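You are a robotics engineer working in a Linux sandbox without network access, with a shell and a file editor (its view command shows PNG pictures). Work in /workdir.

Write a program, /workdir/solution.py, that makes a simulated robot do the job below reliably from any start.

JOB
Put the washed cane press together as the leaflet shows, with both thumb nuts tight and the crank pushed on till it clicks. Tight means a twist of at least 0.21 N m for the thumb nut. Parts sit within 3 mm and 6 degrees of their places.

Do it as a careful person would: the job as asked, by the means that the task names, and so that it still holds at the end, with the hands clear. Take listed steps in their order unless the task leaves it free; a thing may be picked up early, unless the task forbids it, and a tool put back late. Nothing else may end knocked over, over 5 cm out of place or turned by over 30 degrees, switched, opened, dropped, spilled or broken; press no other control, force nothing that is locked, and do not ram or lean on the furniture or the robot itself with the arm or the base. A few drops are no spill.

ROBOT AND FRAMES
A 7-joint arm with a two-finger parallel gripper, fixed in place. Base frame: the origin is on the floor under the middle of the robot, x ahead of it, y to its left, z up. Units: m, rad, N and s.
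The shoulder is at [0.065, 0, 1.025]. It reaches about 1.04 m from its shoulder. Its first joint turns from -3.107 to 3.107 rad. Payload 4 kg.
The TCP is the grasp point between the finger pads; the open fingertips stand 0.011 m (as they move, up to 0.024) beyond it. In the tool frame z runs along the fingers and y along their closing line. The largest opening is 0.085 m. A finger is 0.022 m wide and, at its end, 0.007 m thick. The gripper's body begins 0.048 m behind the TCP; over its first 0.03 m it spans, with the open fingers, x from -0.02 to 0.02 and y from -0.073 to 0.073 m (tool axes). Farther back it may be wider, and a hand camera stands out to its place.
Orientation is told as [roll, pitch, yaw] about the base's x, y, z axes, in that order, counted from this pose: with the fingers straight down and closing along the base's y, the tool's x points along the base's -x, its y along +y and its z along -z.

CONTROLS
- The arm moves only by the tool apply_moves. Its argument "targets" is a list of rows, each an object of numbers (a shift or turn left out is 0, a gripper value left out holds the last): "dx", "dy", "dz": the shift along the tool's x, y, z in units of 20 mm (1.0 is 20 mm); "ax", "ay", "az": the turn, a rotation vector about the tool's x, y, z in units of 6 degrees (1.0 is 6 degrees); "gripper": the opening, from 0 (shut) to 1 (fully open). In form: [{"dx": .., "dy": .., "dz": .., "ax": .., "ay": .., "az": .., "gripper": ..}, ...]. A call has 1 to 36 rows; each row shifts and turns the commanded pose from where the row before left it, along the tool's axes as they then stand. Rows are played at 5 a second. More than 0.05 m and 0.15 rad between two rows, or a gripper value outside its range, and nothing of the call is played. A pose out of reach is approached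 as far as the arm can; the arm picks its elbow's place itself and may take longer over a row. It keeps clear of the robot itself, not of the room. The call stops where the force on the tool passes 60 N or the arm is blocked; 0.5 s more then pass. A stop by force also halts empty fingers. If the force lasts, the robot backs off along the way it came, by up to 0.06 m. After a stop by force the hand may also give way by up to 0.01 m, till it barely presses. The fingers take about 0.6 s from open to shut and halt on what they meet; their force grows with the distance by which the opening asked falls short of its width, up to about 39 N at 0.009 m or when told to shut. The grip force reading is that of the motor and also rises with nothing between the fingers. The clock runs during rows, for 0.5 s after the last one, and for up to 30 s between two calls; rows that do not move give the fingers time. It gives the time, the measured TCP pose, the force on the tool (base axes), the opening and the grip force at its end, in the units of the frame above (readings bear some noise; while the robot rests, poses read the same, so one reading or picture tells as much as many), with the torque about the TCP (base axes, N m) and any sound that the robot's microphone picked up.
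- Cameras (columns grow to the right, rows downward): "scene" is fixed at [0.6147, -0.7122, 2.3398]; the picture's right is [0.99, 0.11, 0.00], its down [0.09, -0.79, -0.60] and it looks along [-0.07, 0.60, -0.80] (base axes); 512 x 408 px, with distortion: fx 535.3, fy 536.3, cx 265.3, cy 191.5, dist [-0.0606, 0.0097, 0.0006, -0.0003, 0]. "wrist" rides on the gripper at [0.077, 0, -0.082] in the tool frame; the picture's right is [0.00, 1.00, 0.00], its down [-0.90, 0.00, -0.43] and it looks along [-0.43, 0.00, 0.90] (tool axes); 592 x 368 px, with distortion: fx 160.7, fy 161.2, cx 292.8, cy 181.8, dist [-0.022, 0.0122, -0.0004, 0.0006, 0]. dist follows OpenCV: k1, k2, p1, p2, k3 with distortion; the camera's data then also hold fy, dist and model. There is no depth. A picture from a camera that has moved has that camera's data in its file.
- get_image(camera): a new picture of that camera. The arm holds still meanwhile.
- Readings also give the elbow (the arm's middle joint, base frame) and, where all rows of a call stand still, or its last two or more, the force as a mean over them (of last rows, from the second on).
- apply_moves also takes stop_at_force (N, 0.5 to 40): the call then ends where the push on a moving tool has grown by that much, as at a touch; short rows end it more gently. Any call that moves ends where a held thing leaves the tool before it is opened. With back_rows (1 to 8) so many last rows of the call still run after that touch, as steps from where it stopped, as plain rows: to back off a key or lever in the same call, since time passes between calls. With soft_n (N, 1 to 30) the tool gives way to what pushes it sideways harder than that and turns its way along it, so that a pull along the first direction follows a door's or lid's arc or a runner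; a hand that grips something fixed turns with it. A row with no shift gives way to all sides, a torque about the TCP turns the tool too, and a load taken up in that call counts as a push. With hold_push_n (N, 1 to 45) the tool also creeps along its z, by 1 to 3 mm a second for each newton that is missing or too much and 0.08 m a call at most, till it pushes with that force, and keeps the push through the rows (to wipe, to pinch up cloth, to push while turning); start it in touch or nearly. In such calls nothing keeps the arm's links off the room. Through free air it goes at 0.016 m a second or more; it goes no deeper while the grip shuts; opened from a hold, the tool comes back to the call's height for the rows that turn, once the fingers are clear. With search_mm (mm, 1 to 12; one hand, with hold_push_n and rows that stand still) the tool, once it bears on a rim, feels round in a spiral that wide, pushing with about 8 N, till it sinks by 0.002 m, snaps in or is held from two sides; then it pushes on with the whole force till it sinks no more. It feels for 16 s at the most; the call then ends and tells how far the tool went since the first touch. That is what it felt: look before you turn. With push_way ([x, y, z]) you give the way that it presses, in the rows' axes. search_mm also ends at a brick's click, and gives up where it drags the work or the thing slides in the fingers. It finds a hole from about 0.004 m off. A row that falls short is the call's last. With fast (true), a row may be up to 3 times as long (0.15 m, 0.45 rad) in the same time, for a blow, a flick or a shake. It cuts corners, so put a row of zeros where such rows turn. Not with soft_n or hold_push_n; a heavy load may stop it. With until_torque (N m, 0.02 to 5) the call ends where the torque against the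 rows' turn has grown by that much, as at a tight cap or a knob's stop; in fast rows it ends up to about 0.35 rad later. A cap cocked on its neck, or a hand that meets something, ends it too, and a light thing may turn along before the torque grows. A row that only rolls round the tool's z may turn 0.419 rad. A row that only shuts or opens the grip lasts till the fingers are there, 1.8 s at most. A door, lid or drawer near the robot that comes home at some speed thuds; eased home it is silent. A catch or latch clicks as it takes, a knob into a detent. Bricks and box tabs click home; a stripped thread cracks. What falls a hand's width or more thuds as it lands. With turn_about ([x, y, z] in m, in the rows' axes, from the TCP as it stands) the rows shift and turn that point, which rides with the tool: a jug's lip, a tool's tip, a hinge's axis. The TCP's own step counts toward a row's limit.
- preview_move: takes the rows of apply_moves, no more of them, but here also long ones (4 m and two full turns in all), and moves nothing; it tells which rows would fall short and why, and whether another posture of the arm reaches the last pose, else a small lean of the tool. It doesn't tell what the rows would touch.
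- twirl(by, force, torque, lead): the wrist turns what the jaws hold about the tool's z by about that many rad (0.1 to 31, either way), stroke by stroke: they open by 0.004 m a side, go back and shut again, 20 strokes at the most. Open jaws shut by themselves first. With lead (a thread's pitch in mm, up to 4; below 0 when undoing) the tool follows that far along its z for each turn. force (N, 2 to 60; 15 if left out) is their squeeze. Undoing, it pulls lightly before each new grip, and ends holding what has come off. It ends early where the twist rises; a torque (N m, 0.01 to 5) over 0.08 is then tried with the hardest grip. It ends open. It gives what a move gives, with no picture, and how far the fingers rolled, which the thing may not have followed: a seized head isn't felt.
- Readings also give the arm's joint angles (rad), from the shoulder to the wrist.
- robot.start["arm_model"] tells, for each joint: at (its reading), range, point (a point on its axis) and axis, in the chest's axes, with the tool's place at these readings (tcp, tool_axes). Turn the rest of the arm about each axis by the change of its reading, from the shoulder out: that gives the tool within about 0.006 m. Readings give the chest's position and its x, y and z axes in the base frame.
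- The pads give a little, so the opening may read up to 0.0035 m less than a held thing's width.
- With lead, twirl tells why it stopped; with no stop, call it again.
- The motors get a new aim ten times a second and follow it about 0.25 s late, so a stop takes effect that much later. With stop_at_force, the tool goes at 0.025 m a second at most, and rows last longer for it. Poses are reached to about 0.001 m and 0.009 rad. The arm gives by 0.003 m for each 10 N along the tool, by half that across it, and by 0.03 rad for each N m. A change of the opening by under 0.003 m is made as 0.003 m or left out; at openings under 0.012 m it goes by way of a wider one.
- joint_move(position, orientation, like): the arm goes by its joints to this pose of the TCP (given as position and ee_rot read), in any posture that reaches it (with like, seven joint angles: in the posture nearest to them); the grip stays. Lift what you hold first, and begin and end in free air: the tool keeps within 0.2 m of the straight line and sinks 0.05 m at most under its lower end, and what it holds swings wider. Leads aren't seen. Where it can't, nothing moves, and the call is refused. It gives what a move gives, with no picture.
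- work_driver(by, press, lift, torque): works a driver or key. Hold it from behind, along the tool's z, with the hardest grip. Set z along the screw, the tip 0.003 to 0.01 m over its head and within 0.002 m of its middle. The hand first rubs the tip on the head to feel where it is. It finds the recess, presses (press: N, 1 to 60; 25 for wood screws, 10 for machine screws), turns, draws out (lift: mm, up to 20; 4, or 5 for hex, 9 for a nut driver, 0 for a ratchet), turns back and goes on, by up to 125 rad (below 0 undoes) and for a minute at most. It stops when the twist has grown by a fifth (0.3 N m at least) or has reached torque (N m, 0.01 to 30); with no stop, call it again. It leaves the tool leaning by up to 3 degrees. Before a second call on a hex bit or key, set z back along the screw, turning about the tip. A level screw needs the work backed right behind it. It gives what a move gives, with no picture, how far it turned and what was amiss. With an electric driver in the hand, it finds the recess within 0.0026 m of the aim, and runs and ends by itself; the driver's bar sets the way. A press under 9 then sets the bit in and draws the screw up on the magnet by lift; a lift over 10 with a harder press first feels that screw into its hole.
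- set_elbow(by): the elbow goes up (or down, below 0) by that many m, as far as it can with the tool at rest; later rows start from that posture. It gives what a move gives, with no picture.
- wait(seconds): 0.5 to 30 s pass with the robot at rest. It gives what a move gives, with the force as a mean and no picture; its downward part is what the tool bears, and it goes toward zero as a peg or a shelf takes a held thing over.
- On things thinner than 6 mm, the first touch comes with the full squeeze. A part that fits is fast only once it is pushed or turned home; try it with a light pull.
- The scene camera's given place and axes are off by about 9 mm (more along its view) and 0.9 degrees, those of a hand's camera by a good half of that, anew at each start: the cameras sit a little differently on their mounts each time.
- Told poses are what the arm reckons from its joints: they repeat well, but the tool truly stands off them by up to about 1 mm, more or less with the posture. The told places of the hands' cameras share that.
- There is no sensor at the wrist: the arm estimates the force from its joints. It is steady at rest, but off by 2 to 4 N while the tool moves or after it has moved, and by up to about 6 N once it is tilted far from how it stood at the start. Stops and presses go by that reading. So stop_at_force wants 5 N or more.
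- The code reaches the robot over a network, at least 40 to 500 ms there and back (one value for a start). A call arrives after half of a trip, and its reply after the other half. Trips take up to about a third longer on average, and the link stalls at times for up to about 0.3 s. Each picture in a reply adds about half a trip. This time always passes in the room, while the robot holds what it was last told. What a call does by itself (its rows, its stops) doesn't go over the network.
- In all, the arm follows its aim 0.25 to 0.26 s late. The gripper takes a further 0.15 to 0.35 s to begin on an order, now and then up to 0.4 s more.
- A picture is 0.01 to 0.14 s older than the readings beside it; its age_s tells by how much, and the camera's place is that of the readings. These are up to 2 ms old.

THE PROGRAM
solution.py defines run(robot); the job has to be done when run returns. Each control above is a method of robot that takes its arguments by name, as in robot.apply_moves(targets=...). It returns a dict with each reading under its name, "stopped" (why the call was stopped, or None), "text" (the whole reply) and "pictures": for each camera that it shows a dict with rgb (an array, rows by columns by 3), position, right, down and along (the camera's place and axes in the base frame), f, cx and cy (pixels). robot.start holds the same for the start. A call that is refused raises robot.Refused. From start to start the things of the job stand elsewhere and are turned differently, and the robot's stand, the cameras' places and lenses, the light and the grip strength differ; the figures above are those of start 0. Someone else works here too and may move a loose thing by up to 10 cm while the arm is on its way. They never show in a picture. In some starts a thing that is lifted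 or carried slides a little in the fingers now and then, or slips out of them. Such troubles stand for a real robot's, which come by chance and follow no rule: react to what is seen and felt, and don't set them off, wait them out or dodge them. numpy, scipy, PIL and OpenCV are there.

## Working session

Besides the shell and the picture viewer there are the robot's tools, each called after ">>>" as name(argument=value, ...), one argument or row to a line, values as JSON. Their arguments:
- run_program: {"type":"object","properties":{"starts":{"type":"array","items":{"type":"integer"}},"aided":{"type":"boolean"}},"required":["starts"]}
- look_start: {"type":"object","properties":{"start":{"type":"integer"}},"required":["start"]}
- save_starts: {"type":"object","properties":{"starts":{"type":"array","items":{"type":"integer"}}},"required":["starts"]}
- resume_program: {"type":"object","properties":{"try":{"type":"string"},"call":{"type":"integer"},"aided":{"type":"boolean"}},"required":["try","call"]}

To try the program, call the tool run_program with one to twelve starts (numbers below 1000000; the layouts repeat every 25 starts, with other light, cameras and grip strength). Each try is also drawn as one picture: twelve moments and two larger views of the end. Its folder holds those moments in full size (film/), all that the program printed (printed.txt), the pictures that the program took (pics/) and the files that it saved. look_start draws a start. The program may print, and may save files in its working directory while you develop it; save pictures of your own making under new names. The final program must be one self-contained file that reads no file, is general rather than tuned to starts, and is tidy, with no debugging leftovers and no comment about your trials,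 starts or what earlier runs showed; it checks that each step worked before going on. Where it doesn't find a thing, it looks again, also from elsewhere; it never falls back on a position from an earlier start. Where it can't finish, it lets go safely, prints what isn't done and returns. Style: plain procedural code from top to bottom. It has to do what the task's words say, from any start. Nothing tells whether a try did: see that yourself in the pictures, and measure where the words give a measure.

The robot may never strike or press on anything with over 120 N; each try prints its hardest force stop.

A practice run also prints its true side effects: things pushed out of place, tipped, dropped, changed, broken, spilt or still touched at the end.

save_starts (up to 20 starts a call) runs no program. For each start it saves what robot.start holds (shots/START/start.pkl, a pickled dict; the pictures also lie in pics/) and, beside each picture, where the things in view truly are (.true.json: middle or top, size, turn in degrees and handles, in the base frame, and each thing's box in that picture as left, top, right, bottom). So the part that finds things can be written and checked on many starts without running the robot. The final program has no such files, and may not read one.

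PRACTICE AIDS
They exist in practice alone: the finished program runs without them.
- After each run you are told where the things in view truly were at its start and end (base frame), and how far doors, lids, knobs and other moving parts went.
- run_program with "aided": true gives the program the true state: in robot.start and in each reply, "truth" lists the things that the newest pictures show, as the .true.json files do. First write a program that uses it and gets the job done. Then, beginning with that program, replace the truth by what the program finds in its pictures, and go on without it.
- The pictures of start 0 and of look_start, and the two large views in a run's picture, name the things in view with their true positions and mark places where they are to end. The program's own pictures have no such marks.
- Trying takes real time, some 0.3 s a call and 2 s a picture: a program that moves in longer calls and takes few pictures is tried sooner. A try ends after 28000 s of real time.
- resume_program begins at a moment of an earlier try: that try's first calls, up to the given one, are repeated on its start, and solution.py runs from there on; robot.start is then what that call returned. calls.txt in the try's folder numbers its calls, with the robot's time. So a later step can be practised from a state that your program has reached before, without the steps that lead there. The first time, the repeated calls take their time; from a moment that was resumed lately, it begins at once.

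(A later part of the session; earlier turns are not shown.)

```bash
cd /workdir && sed -n '/== crank/,$p' runs/063_start273/log.txt | cut -c1-330; ls runs/062_start273/pics | grep png | tail -50 | tr '\n' ' '; sed -n '480,744p' runs/062_start273/calls.txt | awk '{printf "%s:%s:%s ", $1,$2,substr($4,1,5)}'; cat t77.py; cat t99.py
```

```text
== crank 525 t 1178.2
  shaft roll 11.0
  plan crank ([1.0, 0.0, 0.0], 'w 26/40', [0.0, 1.0, 0.0], 'lean 30/32', True, '[76.5, 0.0, 115.0][11.0, 0.0, 0.0]')
  close_in[87..88] True -
  held[89] #552 0.56 moved [0.3, 0.2, -0.3] [0.2, -0.1, 0.4] open 25.9 -
  bring #552..553 4.3s off 0.8 mm 0.4 deg dq 0.11
  held[90] #555 0.57 moved [0.1, 0.4, -0.4] [0.3, 0.5, 0.3] open 25.9 -
  seat[90] [-2.0, 2.1, -0.0][-0.0, 0.0, 0.0]
  held[91] #559 0.57 moved [0.0, -0.0, 0.0] [-0.0, -0.0, -0.0] open 25.9 -
  seat[91] [-1.8, 1.9, -0.0][-0.0, 0.0, 0.0]
  #561 apply_moves {'hold_push_n': 8, 'search_mm': 4}  [8.3, -7.8, -6.3] {'the tool went since the first touch': [-0.0021, 0.002, -0.0111]}
  held[92] #564 0.62 WIDE [5.6, 1.5, 36.4] [-17.1, -37.8, 3.2] open 25.3 -
!! Setback: the crank has slid too far in the fingers
  bring #564..567 16.5s off 1.1 mm 0.3 deg dq 0.11
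  held[93] #569 0.72 WIDE [1.0, 0.6, -1.8] [4.2, 10.3, 1.8] open 25.3 -
  held[94] #574 0.72 moved [-0.0, 0.1, 0.0] [0.1, -0.1, -0.0] open 25.3 -
  held[95] #581 0.37 moved [-0.2, -0.1, -2.2] [0.1, 0.4, -0.2] open 24.8 -
  put [0.2, -0.7, -4.7][1.0, -0.7, 0.0]
  shaft roll 15.7
  plan crank ([5.0, 0.0, 0.0], 'w 26/40', [0.0, 1.0, 0.0], 'lean 18/24', True, '[76.5, 0.0, 115.0][15.7, 0.0, 0.0]')
  close_in[98..99] True -
  held[100] #611 0.62 moved [-0.3, 0.1, -0.4] [0.0, 0.3, -0.0] open 25.9 -
  bring #611..613 14.2s off 1.6 mm 0.5 deg dq 0.37
  held[101] #615 0.60 moved [-0.0, 0.1, -0.1] [-0.0, -0.1, 0.0] open 25.9 -
  seat[101] [-2.0, 2.2, -0.3][-0.0, 0.0, 0.0]
  held[102] #620 0.57 moved [-0.0, 0.0, -0.0] [-0.0, -0.0, 0.0] open 25.9 -
  seat[102] [-1.8, 2.2, -0.4][-0.0, 0.0, 0.0]
  #624 apply_moves {'hold_push_n': 8, 'search_mm': 4} stopped in row 3: it sank and bears again, or is held from two sides;  [0.2, -1.4, -1.1] {'the tool went since the first touch': [0.0001, 0.0009, 0.0], 'heard': 'snap'}
  #625 apply_moves {'hold_push_n': 1}  [0.8, -0.8, -0.7] {}
  crank[103] -0.6 mm 0.5 deg -
!! The press is put together.
== end 630 t 1358.8
484_wrist.png 539_wrist.png 545_wrist.png 548_wrist.png 554_wrist.png 557_wrist.png 563_wrist.png 567_wrist.png 572_wrist.png 584_wrist.png 589_wrist.png 595_wrist.png 598_wrist.png 604_wrist.png 607_wrist.png 610_wrist.png 616_wrist.png 622_wrist.png 626_wrist.png 633_wrist.png 636_wrist.png 642_wrist.png 652_wrist.png 657_wrist.png 663_wrist.png 666_wrist.png 671_wrist.png 675_wrist.png 678_wrist.png 684_wrist.png 690_wrist.png 695_wrist.png 702_wrist.png 705_wrist.png 710_wrist.png 716_wrist.png 721_wrist.png 727_wrist.png 731_wrist.png 740_wrist.png 744_wrist.png 750_wrist.png 758_wrist.png 761_wrist.png 767_wrist.png 772_wrist.png 780_wrist.png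 784_wrist.png 789_wrist.png 796_wrist.png 480:1058.1:apply 481:1063.9:apply 482:1073.1:twirl 483:1074.4:apply 484:1080.2:apply 485:1089.4:twirl 486:1090.7:apply 487:1096.5:apply 488:1113.5:twirl 489:1115.1:apply 490:1116.5:apply 491:1117.6:wait 492:1117.7:get_i 493:1118.6:apply 494:1124.9:joint 495:1126.6:apply 496:1128.6:apply 497:1129.7:wait 498:1129.8:get_i 499:1131.0:apply 500:1132.1:wait 501:1132.1:get_i 502:1135.5:apply 503:1137.0:joint 504:1139.6:apply 505:1141.7:apply 506:1142.8:wait 507:1142.8:get_i 508:1145.0:apply 509:1146.1:wait 510:1146.1:get_i 511:1147.4:apply 512:1149.6:apply 513:1151.5:apply 514:1153.1:apply 515:1154.1:wait 516:1154.2:get_i 517:1158.6:apply 518:1159.7:wait 519:1159.7:get_i 520:1164.9:apply 521:1165.6:apply 522:1166.4:apply 523:1167.5:wait 524:1167.5:get_i 525:1168.5:apply 526:1169.2:apply 527:1170.0:apply 528:1185.6:apply 529:1187.2:apply 530:1188.7:apply 531:1190.3:apply 532:1191.9:apply 533:1193.7:apply 534:1195.0:apply 535:1196.1:wait 536:1196.1:get_i 537:1198.7:apply 538:1200.2:joint 539:1201.8:apply 540:1202.9:wait 541:1203.0:get_i 542:1205.0:apply 543:1206.0:joint 544:1207.8:apply 545:1209.7:apply 546:1210.8:wait 547:1210.9:get_i 548:1212.2:apply 549:1213.2:wait 550:1213.3:get_i 551:1215.7:apply 552:1224.7:joint 553:1225.7:apply 554:1226.7:wait 555:1226.8:get_i 556:1232.2:joint 557:1233.3:wait 558:1233.4:get_i 559:1238.8:joint 560:1239.9:wait 561:1239.9:get_i 562:1248.8:apply 563:1252.4:joint 564:1254.0:apply 565:1256.2:apply 566:1257.2:wait 567:1257.3:get_i 568:1262.1:apply 569:1263.3:joint 570:1265.1:apply 571:1266.5:apply 572:1267.5:wait 573:1267.6:get_i 574:1270.6:apply 575:1271.3:apply 576:1272.4:wait 577:1272.5:get_i 578:1274.4:apply 579:1275.2:apply 580:1277.1:apply 581:1278.9:apply 582:1280.4:apply 583:1281.5:wait 584:1281.6:get_i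 585:1285.9:apply 586:1287.1:wait 587:1287.2:get_i 588:1288.3:apply 589:1289.1:apply 590:1289.9:apply 591:1291.0:wait 592:1291.0:get_i 593:1292.0:apply 594:1309.7:apply 595:1311.3:apply 596:1312.8:apply 597:1314.4:apply 598:1316.0:apply 599:1319.0:apply 600:1320.3:apply 601:1321.4:wait 602:1321.5:get_i 603:1324.0:apply 604:1325.7:joint 605:1327.2:apply 606:1328.3:wait 607:1328.3:get_i 608:1330.7:apply 609:1331.6:joint 610:1333.4:apply 611:1335.1:apply 612:1336.2:wait 613:1336.2:get_i 614:1338.2:apply 615:1339.3:wait 616:1339.3:get_i 617:1341.8:apply 618:1350.9:joint 619:1351.8:apply 620:1352.9:wait 621:1353.0:get_i 622:1358.3:joint 623:1359.4:wait 624:1359.5:get_i 625:1364.9:joint 626:1365.9:wait 627:1366.0:get_i 628:1375.6:apply 629:1378.5:joint 630:1380.3:apply 631:1383.0:apply 632:1384.1:wait 633:1384.1:get_i 634:1387.6:apply 635:1389.0:joint 636:1390.8:apply 637:1392.1:apply 638:1393.2:wait 639:1393.3:get_i 640:1396.2:apply 641:1397.0:apply 642:1397.8:apply 643:1398.8:wait 644:1398.9:get_i 645:1400.7:apply 646:1401.5:apply 647:1403.5:apply 648:1405.4:apply 649:1407.0:apply 650:1408.1:wait 651:1408.1:get_i 652:1415.8:apply 653:1416.8:wait 654:1416.9:get_i 655:1418.0:apply 656:1418.8:apply 657:1419.5:apply 658:1420.6:wait 659:1420.7:get_i 660:1421.6:apply 661:1439.4:apply 662:1440.3:apply 663:1441.4:wait 664:1441.4:get_i 665:1446.8:apply 666:1447.5:apply 667:1448.3:apply 668:1449.4:wait 669:1449.4:get_i 670:1450.3:apply 671:1451.1:apply 672:1468.7:apply 673:1469.6:apply 674:1470.7:wait 675:1470.8:get_i 676:1471.7:apply 677:1472.5:apply 678:1473.5:wait 679:1473.6:get_i 680:1474.5:apply 681:1475.2:apply 682:1476.0:apply 683:1493.8:apply 684:1494.7:apply 685:1504.2:apply 686:1505.6:apply 687:1506.6:wait 688:1506.7:get_i 689:1507.6:apply 690:1508.3:apply 691:1509.4:wait 692:1509.4:get_i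 693:1510.3:apply 694:1512.1:apply 695:1514.7:apply 696:1515.7:wait 697:1515.8:get_i 698:1517.7:apply 699:1519.0:apply 700:1521.5:apply 701:1525.2:joint 702:1527.0:apply 703:1529.0:apply 704:1530.0:wait 705:1530.1:get_i 706:1531.3:apply 707:1532.4:wait 708:1532.4:get_i 709:1536.0:apply 710:1540.1:joint 711:1541.7:apply 712:1543.7:apply 713:1544.8:wait 714:1544.8:get_i 715:1547.1:apply 716:1547.9:apply 717:1548.6:apply 718:1549.7:wait 719:1549.8:get_i 720:1551.0:apply 721:1551.8:apply 722:1552.5:apply 723:1554.5:apply 724:1556.3:apply 725:1557.8:apply 726:1558.9:wait 727:1559.0:get_i 728:1567.2:apply 729:1571.3:apply 730:1572.4:wait 731:1572.5:get_i 732:1578.0:apply 733:1578.8:apply 734:1579.5:apply 735:1580.6:wait 736:1580.7:get_i 737:1581.6:apply 738:1584.4:apply 739:1586.0:apply 740:1587.7:apply 741:1589.1:apply 742:1590.2:wait 743:1590.2:get_i 744:1592.7:apply from dev import *
from PIL import Image
def pv(run,name):
    j=json.load(open(f'runs/{run}/pics/{name}.json'));j['rgb']=np.array(Image.open(f'runs/{run}/pics/{name}.png').convert('RGB'))
    W.grey=None;return make_view(j)
if __name__=='__main__':
    ims=[]
    for run,P in(('049_start204',[.581,.125,.755]),('049_start194',[.63,.174,.751])):
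        names=[f.split('/')[-1][:-4] for f in sorted(glob.glob(f'runs/{run}/pics/*wrist.png'))][-3:]
        for n in names: ims.append(draw(pv(run,n),[],P,40,400))
    grid(ims,'v/g1.png',3)
from t77 import *
run='062_start273'
names=[f.split('/')[-1][:-4] for f in sorted(glob.glob(f'runs/{run}/pics/*wrist.png'))][-40:]
ims=[cv2.resize(pv(run,n).rgb[20:300,150:440],(160,154),interpolation=cv2.INTER_AREA) for n in names]
grid(ims,'v/g1.png',8,[n[:3] for n in names])
```

```bash
cd /workdir && cat show.py; cat t63.py; sed -n '/^def draw/,/^def /p' dev.py; sed -n 170,185p src/a_shapes.py; sed -n 40,52p src/f_plan.py; sed -n 170,200p src/f_plan.py
```

```text
from dev import *
def vw(l):
    W.mount=l['mount'];W.grey=l.get('grey');return make_view(l['pic'],l['tool'],l['opening'])
if __name__=='__main__':
    L=pickle.load(open(glob.glob(f'runs/{sys.argv[1]}*/log.pkl')[0],'rb'));ims=[];lab=[];size=int(sys.argv[2]);cols=int(sys.argv[3])
    for a in sys.argv[4:]:
        k,half,*kind=a.split(':');l=L[int(k)];v=vw(l)
        items=[(MODELS[n],T) for n,T in l['fits']]
        if kind and kind[0]=='raw': items=[];kind=[]
        if kind and kind[0]=='all': items+=[(MODELS[n],T) for n,T in l['things'] if T is not None];kind=[]
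        if kind:
            n=L[min(int(k)+1,len(L)-1)];c=[(MODELS[m],T) for m,T in n['things'] if m.startswith(kind[0]) and T is not None];items=[min(c,key=lambda i:norm(i[1][:3,3]-l['tool'][:3,3]))]
        P=carry(items[0][1],items[0][0].middle) if items and (kind or l['held']) else carry(v.tool,[0,0,.02])
        if int(half)>=250: P=carry(v.camera,[0,0,1])
        ims.append(draw(v,items,P,int(half),size,items));lab.append(k)
    grid(ims,'v/g1.png',cols,lab)
from dev import *
import dev
G=dev._g
def setup(run,k):
    L=pickle.load(open(f'runs/{run}/log.pkl','rb'))
    fs=sorted(glob.glob(f'runs/{run}/state_*.pkl'),key=lambda f:int(f.split('_')[-1][:-4]))
    f=[f for f in fs if int(f.split('_')[-1][:-4])<=L[k]['n']][-1]
    vars(W).update(pickle.load(open(f,'rb')));W.held=None;W.front=-.288
    for t in W.things: t.mistaken=[];t.misses=[];t.views=[]
    if len(L[k]['things'])==len(W.things):
        for t,(kind,T) in zip(W.things,L[k]['things']): t.pose=T
    return lambda *ks:[make_view(L[j]['pic'],L[j]['tool'],L[j]['opening']) for j in ks]
if __name__=='__main__':
    V=setup('044_start179',88);views=V(88,89)
    nut=[t for t in all_of('nut') if t.pose is None][0]
    b=solid_things();true=np.array([.556,.161,.755])
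    top=top_view(views,W.table+.012,b)
    region=(norm(GRID-true[:2],axis=2)<.18).astype(np.float32)
    for turn in LOOKS['nut'].rests:
        print(turn,[((carry(T,MODELS['nut'].middle)-true)*1e3).round()[:2].tolist() for T in likely_spots(top,'nut',turn,region,4)])
    for lift,askew in((0,False),(.006,False),(.01,True)):
      for vs in (views,V(94,95)):
        T=fit_near(vs,'nut',pose(lift*Z)@lying('nut',PI*X,true[:2]),b,askew)
        print(lift,((carry(T,MODELS['nut'].middle)-true)*1e3).round(1),edge_support(vs,MODELS['nut'],T,b),colour_fill(vs,'nut',T,b))
    T=fit_near(views,'nut',pose(.01*Z)@lying('nut',PI*X,true[:2]),b,True)
    ims=[]
    for v in views:
        ims+=[draw(v,[],true,24,290),draw(v,[(MODELS['nut'],T)],true,24,290,b),draw(altered(v,rgb=np.dstack([255*colour_map(v,c) for c in('black','brass','wood')])),[],true,24,290)]
    grid(ims,'v/g1.png',3)
def draw(v,items,P,half,size,blockers=()):
    u=pixels(v,np.array([P],float))[0];s=size/(2*half)
    A=np.array([[s,0,size/2-s*u[0]],[0,s,size/2-s*u[1]]])
    im=np.clip(cv2.warpAffine(v.rgb,A,(size,size),flags=cv2.INTER_CUBIC),0,255).astype(np.uint8)
    for m,T in items:
        p,uv,n,w=outline(v,m,T,blockers)
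        for q in uv*s+A[:,2]: cv2.circle(im,(int(q[0]*16),int(q[1]*16)),10,(255,0,255),-1,cv2.LINE_AA,4)
    return im
def truth(s): return json.load(open(f'/workdir/shots/{s%25}/pics/000_scene.true.json'))['things']
    "drive roller": make_model(roller_solids(76) + [hexagon([(76, 7.6), (91, 7.6), (95, 4.95)], PI / 2)], 2),
    "block": make_model(block_solids(), 1.5),
    "pressure roller": make_model(roller_solids(68), 2.5),
    "yoke": make_model([box(-70, 70, -42, 42, 0, 7.5), box(-21.5, 21.5, -7, 7, 7.5, 32.3),
                        box(50, 60, -7.3, 7.3, -22, 0), box(-60, -50, -7.3, 7.3, -22, 0)]
                       + [lathe(2, [(7.5, 5), (7.7, 5)], stud, 16) for stud in STUDS], 2.5),
    "nut": make_model([lathe(2, [(5.2, 15.5), (18.2, 15.5)], sides=24), lathe(2, [(0, 9), (5.2, 9)], sides=16),
                       lathe(2, [(18.2, 3.9), (18.4, 3.9)], sides=12)], 1.5),
    "crank": make_model([lathe(0, [(0, 13), (28, 13)], sides=24), box(20.4, 26.8, 0, 90, -7, 7),
                         lathe(0, [(26.8, 9), (34, 12.6), (92.4, 12.6), (98, 8.3)], (82, 0), 20),
                         hexagon([(-0.3, 7.85), (0, 7.85)], 0)]),
    "leaflet": make_model([[(x, y, z) for x in (-210, 210) for y, z in ((-95, 0), (-91, 0), (46, 265), (50, 265))],
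                           [(x, y, z) for x in (-150, 150) for y, z in ((-88, 0), (96, 0), (30, 220))]], 8),
    "cradle": make_model([box(-50, 50, -85, 85, 0, 9)] + [box(x - 4, x + 4, y - 3, y + 3, 9, 18)
                                                        for x in (-30, 30) for y in (-69, -26, 26, 69)], 4),
    "yoke rest": make_model([box(-35, 35, -45, 45, 0, 6), box(-35, 35, -34, -26, 6, 24), box(-35, 35, 26, 34, 6, 24)], 3),
    "block": from_both_ends([pinch((0, 0, 27), X, 23, 7.5, 14), pinch((0, 0, 24), Y, 28, 8, 14, 1)], 18.5)
    + from_the_side((0, 0, 18.5), X, 23, 8) + from_the_side((0, 0, 18.5), Y, 28, 8),
    "pressure roller": roller_pinches(),
    "yoke": [pinch((0, 0, 22), Y, 14, 11), pinch((0, 0, 22), X, 43, 11, cost=0.1)]
    + [pinch((0, 32 * side, 3.75), Z, 7.5, 12, 14, 1, -side * Y) for side in (1, -1)]
    + [pinch((55 * side, 0, -13), X, 10, 10, 14, 1, Z) for side in (1, -1)],
    "nut": from_both_ends([pinch((0, 0, 11), heading(k * PI / 6), 31.5, 7, 14) for k in range(6)], 9.5)
    + from_the_side((0, 0, 11), X, 31.5, 9),
    "crank": from_both_ends([pinch((x, 0, 0), Y, 26, 10.5, 14, 0.04 * (7 - x)) for x in (7, 5, 3, 1)]
                            + [pinch((x, 82, 0), Y, 25, 10, 14, 0.006 * x) for x in (50, 80)]
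                            + [pinch((23.6, 45, 0), X, 6.4, 9, 16, 0.8), pinch((80, 82, 0), Y, 25, 5, 10, 1.5)], 0),
}

        grip, after = moves[k]
        route += [(k, grip), (after, grip)]
        k = after
    return route


def plan_move(thing, grips, seats, spots):
    """The easiest grip and the place to go next, on a route over the spots to a seat or, without seats, to a spot."""
    obstacles, places = solid_things(thing), [place(thing.pose)] + seats + spots
    costs = np.array([[grip.cost / 2 + strain(spot.pose @ grip.pose) for grip in grips] for spot in places])
    costs += [[1.5 * apart(spot.pose, thing.pose)[0]] for spot in places]
    costs[0] += [1.5 * times_missed(thing, grip) for grip in grips]
    ends, checked = np.array([False] + [spot.seat or not seats for spot in places[1:]]), set()
    if thing.kind == "crank" and seats:       # it can only be pushed on straight when held by the hub
        costs[np.ix_(ends, [grip.point[1] > 0 for grip in grips])] = np.inf
    while route := cheapest_route(costs, ends):
        fresh = [pair for pair in route if pair not in checked]
        if not fresh:
            return grips[route[0][1]], places[route[1][0]]
        k, g = fresh[0]
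        least = way_gap(places[k], grips[g], thing.kind, obstacles)
        costs[k, g] += 150 * max(0.006 - least, 0) if least > 0.001 else np.inf
        checked.add((k, g))


def parking_places(thing, turns=None):
    """Poses on free stretches of the table where a part can be put down: turned so, or else as it can rest."""
    hull = ConvexHull(W.known_table).equations
    spots = GRID[::5, ::5].reshape(-1, 2)
    spots = spots[(spots @ hull[:, :2].T + hull[:, 2]).max(1) < -0.04]
    spots = spots[(spots - W.frame[:2, 3]) @ W.frame[:2, 1] > W.front + 0.08]
```

```bash
cd /workdir && for r in runs/0[45][0-9]_start*/log.txt runs/06*_start*/log.txt; do awk -v R=$r '/== crank/{c=1} c&&/seat\[/{s=$2 $3 $4} c&&/plan crank/{p=$0; sub(/.*crank \(/,"",p); p=substr(p,1,6) " " substr(p,index(p,"lean"),11)} c&&/search_mm/{t=$0; sub(/.*first touch/,"",t); print substr(R,6,13), p, s, t; s=""}' $r; done | cut -c1-170
```

```text
040_start154/ [5.0,  lean 18/41'  ': [-0.0005, 0.0016, -0.0001], 'heard': 'snap'}
040_start155/ [5.0,  lean 18/29'  ': [-0.0014, 0.0014, -0.0002], 'heard': 'snap'}
040_start156/ [5.0,  lean 18/31'  ': [-0.0019, 0.0015, -0.0004], 'heard': 'snap'}
040_start157/ [5.0,  lean 18/40'  ': [-0.0017, 0.001, 0.0], 'heard': 'snap'}
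040_start158/ [5.0,  lean 18/32'  ': [-0.0015, 0.0015, 0.0002], 'heard': 'snap'}
040_start159/ [5.0,  lean 18/40'  ': [-0.0013, 0.0007, 0.0], 'heard': 'snap'}
040_start160/ [5.0,  lean 18/41'  ': [-0.0017, 0.0014, 0.0001], 'heard': 'snap'}
040_start161/ [5.0,  lean 18/41'  ': [-0.002, 0.0013, -0.0002], 'heard': 'snap'}
040_start162/ [5.0,  lean 18/33'  ': [-0.0015, 0.0011, 0.0002], 'heard': 'snap'}
040_start163/ [5.0,  lean 18/40'  ': [-0.0015, 0.0015, -0.0003], 'heard': 'snap'}
040_start164/ [5.0,  lean 18/28'  ': [-0.0012, 0.0011, 0.0001], 'heard': 'snap'}
040_start165/ [5.0,  lean 18/40'  ': [-0.002, 0.0011, -0.0003], 'heard': 'snap'}
043_start167/ [5.0,  lean 18/28'  ': [0.0001, 0.0083, -0.0002]}
043_start174/ [5.0,  lean 18/28'  ': [-0.0015, 0.0012, 0.0004], 'heard': 'snap'}
044_start178/ [5.0,  lean 18/33'  ': [-0.0005, 0.0006, 0.0002], 'heard': 'snap'}
044_start180/ [5.0,  lean 18/40'  ': [-0.001, 0.0016, -0.0004], 'heard': 'snap'}
044_start181/ [5.0,  lean 18/40'  ': [-0.0014, 0.0014, -0.0003], 'heard': 'snap'}
044_start182/ [5.0,  lean 18/29'  ': [-0.0011, 0.001, 0.0004], 'heard': 'snap'}
044_start183/ [5.0,  lean 18/32'  ': [-0.0013, 0.001, -0.0004], 'heard': 'snap'}
044_start184/ [5.0,  lean 18/40'  ': [-0.0016, 0.001, -0.0001], 'heard': 'snap'}
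044_start185/ [5.0,  lean 18/32'  ': [-0.0015, 0.0014, 0.0003], 'heard': 'snap'}
047_start17/l [5.0,  lean 18/37'  ': [0.0001, 0.0019, -0.0003], 'heard': 'snap'}
047_start4/lo [5.0,  lean 18/28'  ': [-0.0002, 0.0016, -0.0002], 'heard': 'snap'}
048_start186/ [5.0,  lean 18/34'  ': [-0.0015, 0.001, 0.0003], 'heard': 'snap'}
048_start189/ [5.0,  lean 18/35'  ': [-0.0017, 0.0012, 0.0001], 'heard': 'snap'}
048_start191/ [5.0,  lean 18/32'  ': [-0.0023, 0.0019, 0.0001], 'heard': 'snap'}
048_start192/ [5.0,  lean 18/33'  ': [0.0, 0.0015, 0.0001], 'heard': 'snap'}
048_start193/ [5.0,  lean 18/27'  ': [-0.0006, 0.0026, -0.0003], 'heard': 'snap'}
048_start195/ [5.0,  lean 18/32'  ': [0.0001, 0.0021, -0.0002], 'heard': 'snap'}
048_start196/ [5.0,  lean 18/41'  ': [-0.0001, 0.0021, -0.0004], 'heard': 'snap'}
050_start194/ [5.0,  lean 18/41'  ': [-0.0018, 0.0013, -0.0003], 'heard': 'snap'}
050_start204/ [5.0,  lean 18/28'  ': [-0.0003, 0.0023, -0.0004], 'heard': 'snap'}
050_start205/ [5.0,  lean 18/41'  ': [-0.0025, 0.0013, -0.0001], 'heard': 'snap'}
050_start206/ [5.0,  lean 18/28'  ': [-0.0017, 0.0009, -0.0004], 'heard': 'snap'}
050_start207/ [5.0,  lean 18/30'  ': [-0.0013, 0.0014, 0.0001], 'heard': 'snap'}
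050_start208/ [5.0,  lean 18/29'  ': [-0.0018, 0.0015, -0.0002], 'heard': 'snap'}
053_start1/lo [5.0,  lean 20/28'  ': [-0.0014, 0.001, -0.0003], 'heard': 'snap'}
053_start11/l [7.0,  lean 12/55'  ': [-0.0013, 0.0015, -0.0002], 'heard': 'snap'}
053_start19/l [7.0,  lean 12/53'  ': [-0.0022, 0.0017, 0.0001], 'heard': 'snap'}
053_start22/l [5.0,  lean 18/19'  ': [-0.0019, 0.0012, -0.0003], 'heard': 'snap'}
053_start23/l [3.0,  lean 24/32'  ': [0.0002, 0.002, 0.0004], 'heard': 'snap'}
063_start273/ [1.0,  lean 30/32' [-1.8,1.9,-0.0][-0.0, ': [-0.0021, 0.002, -0.0111]}
063_start273/ [5.0,  lean 18/24' [-1.8,2.2,-0.4][-0.0, ': [0.0001, 0.0009, 0.0], 'heard': 'snap'}
```

```bash
cd /workdir && python show.py 063 420 3 89:70 91:70 92:70 100:70 102:70 103:70
```

```text
Traceback (most recent call last):
  File "/workdir/show.py", line 8, in <module>
    items=[(MODELS[n],T) for n,T in l['fits']]
            ~~~~~~^^^
KeyError: 'seat'
```

View /workdir/v/g1.png

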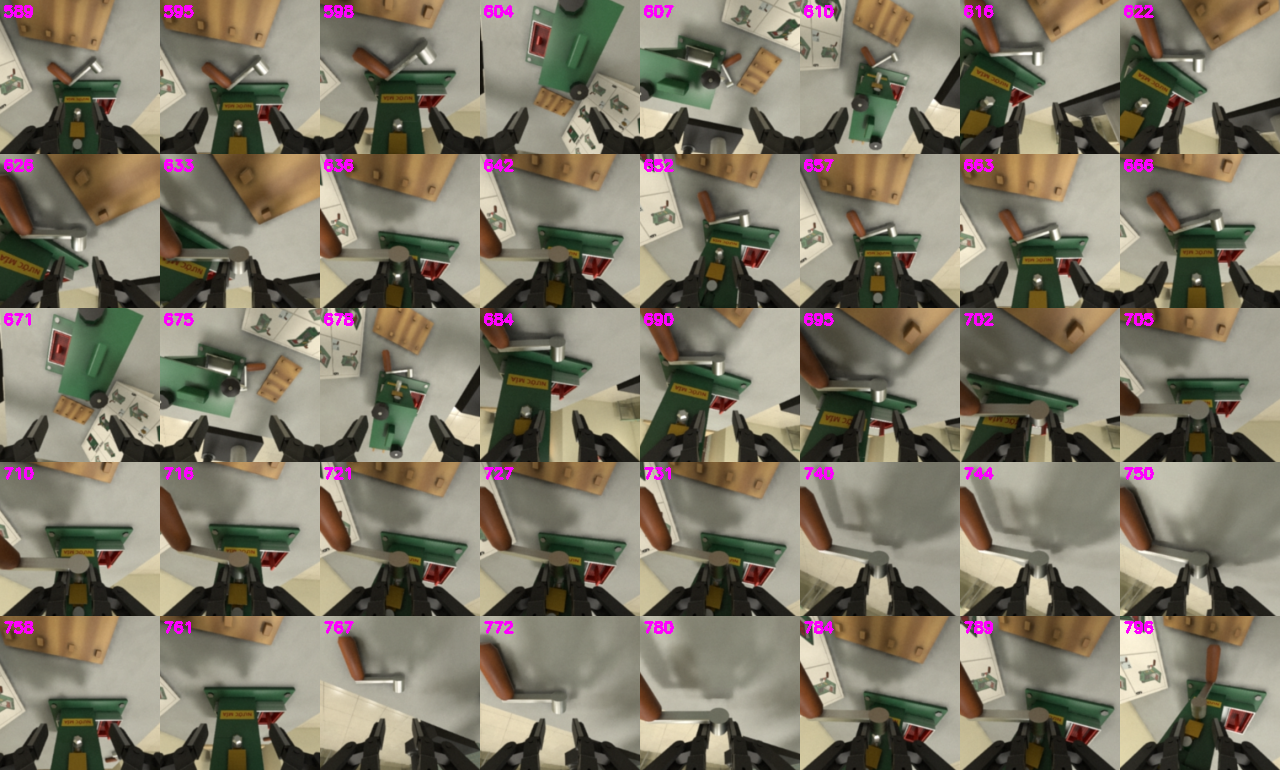

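```bash
cd /workdir && sed -i "s/for n,T in l\['fits'\]\]/for n,T in l['fits'] if n in MODELS]/" show.py && python show.py 063 420 3 89:70 91:70 92:70 100:70 102:70 103:70
```

```text
(no output)
```

View /workdir/v/g1.png

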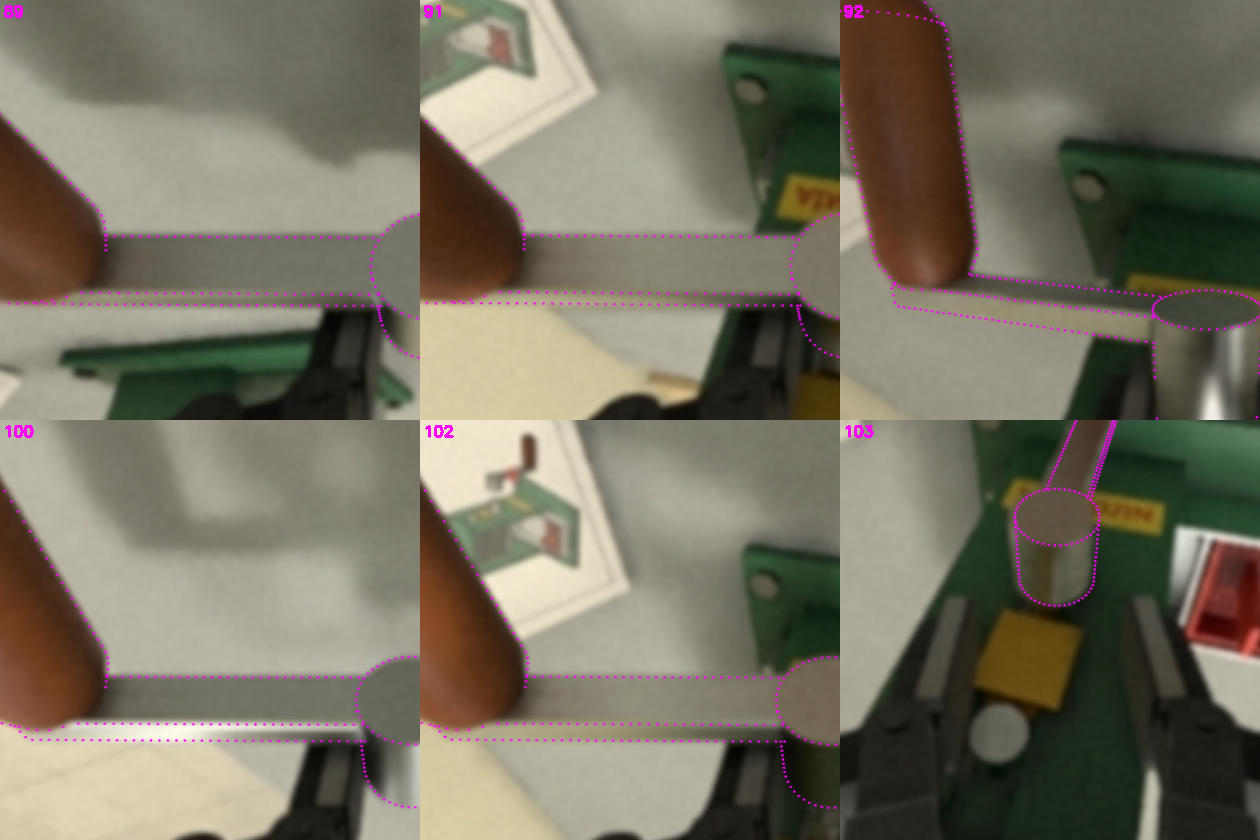

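```bash
cd /workdir && grep -l "crank" runs/0[3-6][0-9]_start*/printed.txt | while read f; do s=${f#*start}; s=${s%%/*}; echo "$f layout $((s%25)): $(grep crank $f | tr '\n' '|' | cut -c1-200)"; done; grep -h "plan crank" runs/0[3-6][0-9]_start*/log.txt | grep True | sed 's/.*crank (\[\([0-9.]*\),.*lean \([0-9]*\)\/.*/\1 \2/' | sort | uniq -c; sed -n 1,39p src/f_plan.py; sed -n 52,150p src/f_plan.py
```

```text
runs/032_start121/printed.txt layout 21: Setback: the crank left the fingers|
runs/037_start131/printed.txt layout 6: Setback: the crank left the fingers|Setback: the crank left the fingers|Setback: the crank left the fingers|
runs/037_start136/printed.txt layout 11: Setback: the crank left the fingers|Setback: the crank has slid too far in the fingers|Setback: the crank left the fingers|
runs/038_start140/printed.txt layout 15: Not done: block, block, pressure roller, yoke, nut, nut, crank|
runs/038_start146/printed.txt layout 21: Not done: block, block, pressure roller, yoke, nut, nut, crank|
runs/038_start148/printed.txt layout 23: Not done: strainer, drive roller, block, block, pressure roller, yoke, nut, nut, crank|
runs/040_start156/printed.txt layout 6: Setback: the crank left the fingers|
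runs/040_start158/printed.txt layout 8: Setback: the crank has slid too far in the fingers|
runs/042_start167/printed.txt layout 17: Not done: nut, nut, crank|
runs/042_start171/printed.txt layout 21: Setback: the crank left the fingers|Setback: there is no grip on the crank as it lies|Setback: there is no grip on the crank as it lies|Setback: there is no grip on the crank as it lies|Setback: there
runs/042_start174/printed.txt layout 24: Not done: block, block, pressure roller, yoke, nut, nut, crank|
runs/042_start177/printed.txt layout 2: Setback: the crank left the fingers|
runs/043_start171/printed.txt layout 21: Not done: block, block, pressure roller, yoke, nut, nut, crank|
runs/044_start179/printed.txt layout 4: Not done: nut, crank|
runs/046_start17/printed.txt layout 17: Setback: there is no grip on the crank as it lies|
runs/047_start12/printed.txt layout 12: Not done: block, block, pressure roller, yoke, nut, nut, crank|
runs/047_start9/printed.txt layout 9: Not done: strainer, drive roller, block, block, pressure roller, yoke, nut, nut, crank|
runs/048_start193/printed.txt layout 18: Setback: the crank left the fingers|
runs/048_start194/printed.txt layout 19: Not done: pan, strainer, drive roller, block, block, pressure roller, yoke, nut, nut, crank|
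runs/049_start194/printed.txt layout 19: Not done: block, pressure roller, yoke, nut, nut, crank|
runs/049_start199/printed.txt layout 24: Setback: the crank has slid too far in the fingers|
runs/049_start204/printed.txt layout 4: Not done: block, pressure roller, yoke, nut, nut, crank|
runs/050_start194/printed.txt layout 19: Setback: the crank left the fingers|
runs/053_start22/printed.txt layout 22: Setback: the crank has slid too far in the fingers|
runs/053_start7/printed.txt layout 7: Not done: drive roller, block, block, pressure roller, yoke, nut, nut, crank|
runs/059_start238/printed.txt layout 13: Setback: the crank has slid too far in the fingers|Setback: the crank isn't seen clearly|
runs/059_start244/printed.txt layout 19: Setback: the crank left the fingers|
runs/062_start268/printed.txt layout 18: Setback: the crank left the fingers|
runs/062_start273/printed.txt layout 23: Setback: the crank doesn't sit in its place|Setback: the crank doesn't sit in its place|Setback: the crank doesn't go onto the shaft|
runs/063_start273/printed.txt layout 23: Setback: the crank has slid too far in the fingers|
      1 1.0 30
      1 3.0 24
      1 3.0 26
      3 3.0 30
      1 3.0 41
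     90 5.0 18
      1 5.0 20
      3 7.0 12


# ---------------------------------------------------------------- grips and ways

def pinch(point, closing, width, bite, room=16, cost=0.0, way=-Z):
    """A place to hold a part (mm): the point between the pads, their closing line, the part's width there,
    how far beyond the point the fingers may reach along their way, and how much wider they open."""
    return SimpleNamespace(point=np.array(point) * MM, closing=closing, width=width * MM, bite=bite * MM,
                           opening=min((width + room) * MM, FULL_OPEN), cost=cost, way=way)


def altered(record, **changes):
    return SimpleNamespace(**{**vars(record), **changes})


def roller_pinches():
    """Across the drum; or by its end faces above the shaft, where it lies against the other roller."""
    return [pinch((0, 0, 0), np.cos(a) * Y + np.sin(a) * Z, 48, 12 - 14 * abs(a), 14, abs(a), np.sin(a) * Y - np.cos(a) * Z)
            for a in (0, 0.2, -0.2, 0.35, -0.35)] + [pinch((0, 0, 18.5), X, 80.8, 6, cost=3)]


def from_both_ends(pinches, middle):
    """The pinches, and the same from the other side of the level plane at this height (mm)."""
    return pinches + [altered(spot, point=spot.point + 2 * (middle * MM - spot.point[2]) * Z, way=Z) for spot in pinches]


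def from_the_side(point, closing, width, bite):
    """Pinches for a part that has tipped over."""
    return [pinch(point, closing, width, bite, 14, 0.5, side * np.cross(closing, Z)) for side in (1, -1)]


PINCHES = {
    "pan": [pinch((0, -83.7, 22), Y, 2.7, 14, 22), pinch((0, -83.7, 22), Y, 2.7, 8, 16, 0.4),
            pinch((0, -28.8, 14), Y, 2.5, 8, 22, 1),
            pinch((45, 0, 22), X, 2.7, 14, 22, 1), pinch((-45, 0, 22), X, 2.7, 14, 22, 1)],
    "strainer": [pinch((0, 0, 44), Y, 6, 12), pinch((0, 0, 44), X, 22, 12, cost=0.1)]
    + [pinch((30 * side, 0, 10), Y, 50, 9, 14, 1.5, way) for side in (1, -1) for way in (Z, -Z, -side * X)]
    + from_the_side((0, 0, 40), X, 22, 10) + from_the_side((0, 0, 40), Y, 6, 10),
    "drive roller": roller_pinches(),


def makeshift_pinches(thing):
    """Narrow, shallow pinches from above and all round, for a part that has come to rest against something.
    One that takes the part by its corners only turns it square to the pads, for the next try."""
    model, upward = MODELS[thing.kind], thing.pose[2, :3]
    down = -np.sign(upward) * np.eye(3)[np.abs(upward).argmax()]
    pinches = []
    for k, aside, depth in product(range(12), (0, -8, 8), (9, 14, 19)):
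        closing = Rotation.from_rotvec(k * PI / 12 * down).apply(np.roll(down, 1))
        axes = np.column_stack([np.cross(closing, down), closing, down])
        x, y, z = ((model.points - model.middle) @ axes).T / MM
        tips = z[np.abs(x - aside) < 11].min() + depth
        whole, upper = (y[(np.abs(x - aside) < 11) & (z < tips - margin)] for margin in (0, 6))
        width = np.ptp(whole)
        if 5 < width < min(np.ptp(upper) + 0.7, 75):
            point = model.middle / MM + axes @ [aside, whole.min() + width / 2, tips - 5]
            pinches.append(pinch(point, closing, width, 5, 8, width / 8 + abs(aside) / 16 - depth / 10, down))
    return pinches


def grips_with(pinches, step=6):
    """Each pinch with the camera on either side and with leans about the closing line; poses in the part's axes."""
    grips = []
    for spot, side, lean in product(pinches, (1, -1), np.radians(np.arange(-48, 49, step))):
        along = Rotation.from_rotvec(lean * spot.closing).apply(spot.way)
        axes = np.column_stack([np.cross(side * spot.closing, along), side * spot.closing, along])
        depth = max((spot.bite - PAD_HALF * abs(np.sin(lean))) / np.cos(lean), 0.005)
        excess = depth * np.cos(lean) + PAD_HALF * abs(np.sin(lean)) - spot.bite
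        aside = -excess / (axes[:, 0] @ spot.way) if lean else 0     # a leaning pad holds nearer to its lower corner
        tcp = spot.point + along * (depth - tip_of(spot.width)) + aside * axes[:, 0]
        grips.append(altered(spot, pose=pose(tcp, axes)))
    return grips


def lean_of(T):
    return np.arccos(np.clip(-T[2, 2], -1, 1))


def way_up(T, height):
    """Poses from T straight up to the height, drawn in where the arm's length asks."""
    rise = max(height - T[2, 3], 0)
    way = [within_reach(pose(h * Z) @ T) for h in np.linspace(0, rise, 2 + int(rise / 0.03))]
    crowding = 0.36 - norm(way[-1][:2, 3] - SHOULDER[:2])
    if crowding > 0:
        way += line(way[-1], pose(crowding * heading(bearing(way[-1][:3, 3]))) @ way[-1], 0.03)
    return way


def backed_off(T, distance, out=Z):
    """T moved in the plane of the pads, as nearly along the way out as that allows."""
    way = out - out @ T[:3, 1] * T[:3, 1]
    return within_reach(pose(distance * way / norm(way)) @ T)


def clearance(model, poses, obstacles):
    """The least gap between a model at these poses and the obstacles or the table."""
    least = 0.03
    for T in poses:
        corners = carry(T, model.corners)
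        least = min(least, corners[:, 2].min() - W.table + 0.002)
        for other, P in obstacles:
            others = carry(P, other.corners)
            if (corners.min(0) < others.max(0) + least).all() and (others.min(0) < corners.max(0) + least).all():
                least = min(least, gap(model, T, other, P))
        if least < 0:
            break
    return least


def strain(T):
    """How awkward a tool pose is for the arm; infinite where the arm can't work."""
    joints = posture(T) if lean_of(T) < 1.05 and abs(T[2, 1]) < 0.87 else None
    if joints is None or (T[:3, 3] - WRIST * T[:3, 2])[2] < W.table + 0.2:
        return np.inf
    outward = -T[:3, 2] @ heading(bearing(T[:3, 3]))
    elbow, bend, roll = joints[3], joints[5], abs(joints[6])
    return (lean_of(T) ** 2 + 2 * max(outward - 0.3, 0) + 2 * max(0.4 - elbow, 0)
            + 2 * max(0.35 - abs(bend), 0) + 0.7 * (bend < 0) + 2 * max(roll - 2.4, 0) ** 2 + 0.02 * roll)


def place(T, entry=0.02, out=Z, seat=False):
    """Where a part lies or is to go, and how far and which way it moves straight to come free from there."""
    return SimpleNamespace(pose=T, entry=entry, out=out, seat=seat)


def way_gap(spot, grip, kind, obstacles):
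    """The least gap on the way up from a place, for the open hand and for the part that it lifts."""
    T, model, hand = spot.pose @ grip.pose, MODELS[kind], hand_model(grip.opening)
    free = pose((spot.entry + 0.005) * spot.out) @ T
    way = [T, backed_off(T, 0.015, spot.out)] + way_up(backed_off(T, 0.03, spot.out), W.table + 0.31)
    if any(posture(step) is None for step in way + [free]):
        return -1
    least = 0.03
    for solid, poses, against, allowance in (
            (hand, [T, backed_off(T, 0.015), backed_off(T, 0.03)], [(model, spot.pose)], 0.003),
            (hand_model(grip.width), [T], obstacles, 0), (hand, way, obstacles, 0),
            (model, [pose(h * Z) @ free @ inv(grip.pose) for h in (0.01, 0.03, 0.05)], obstacles, 0.003)):
        if least > 0:
```

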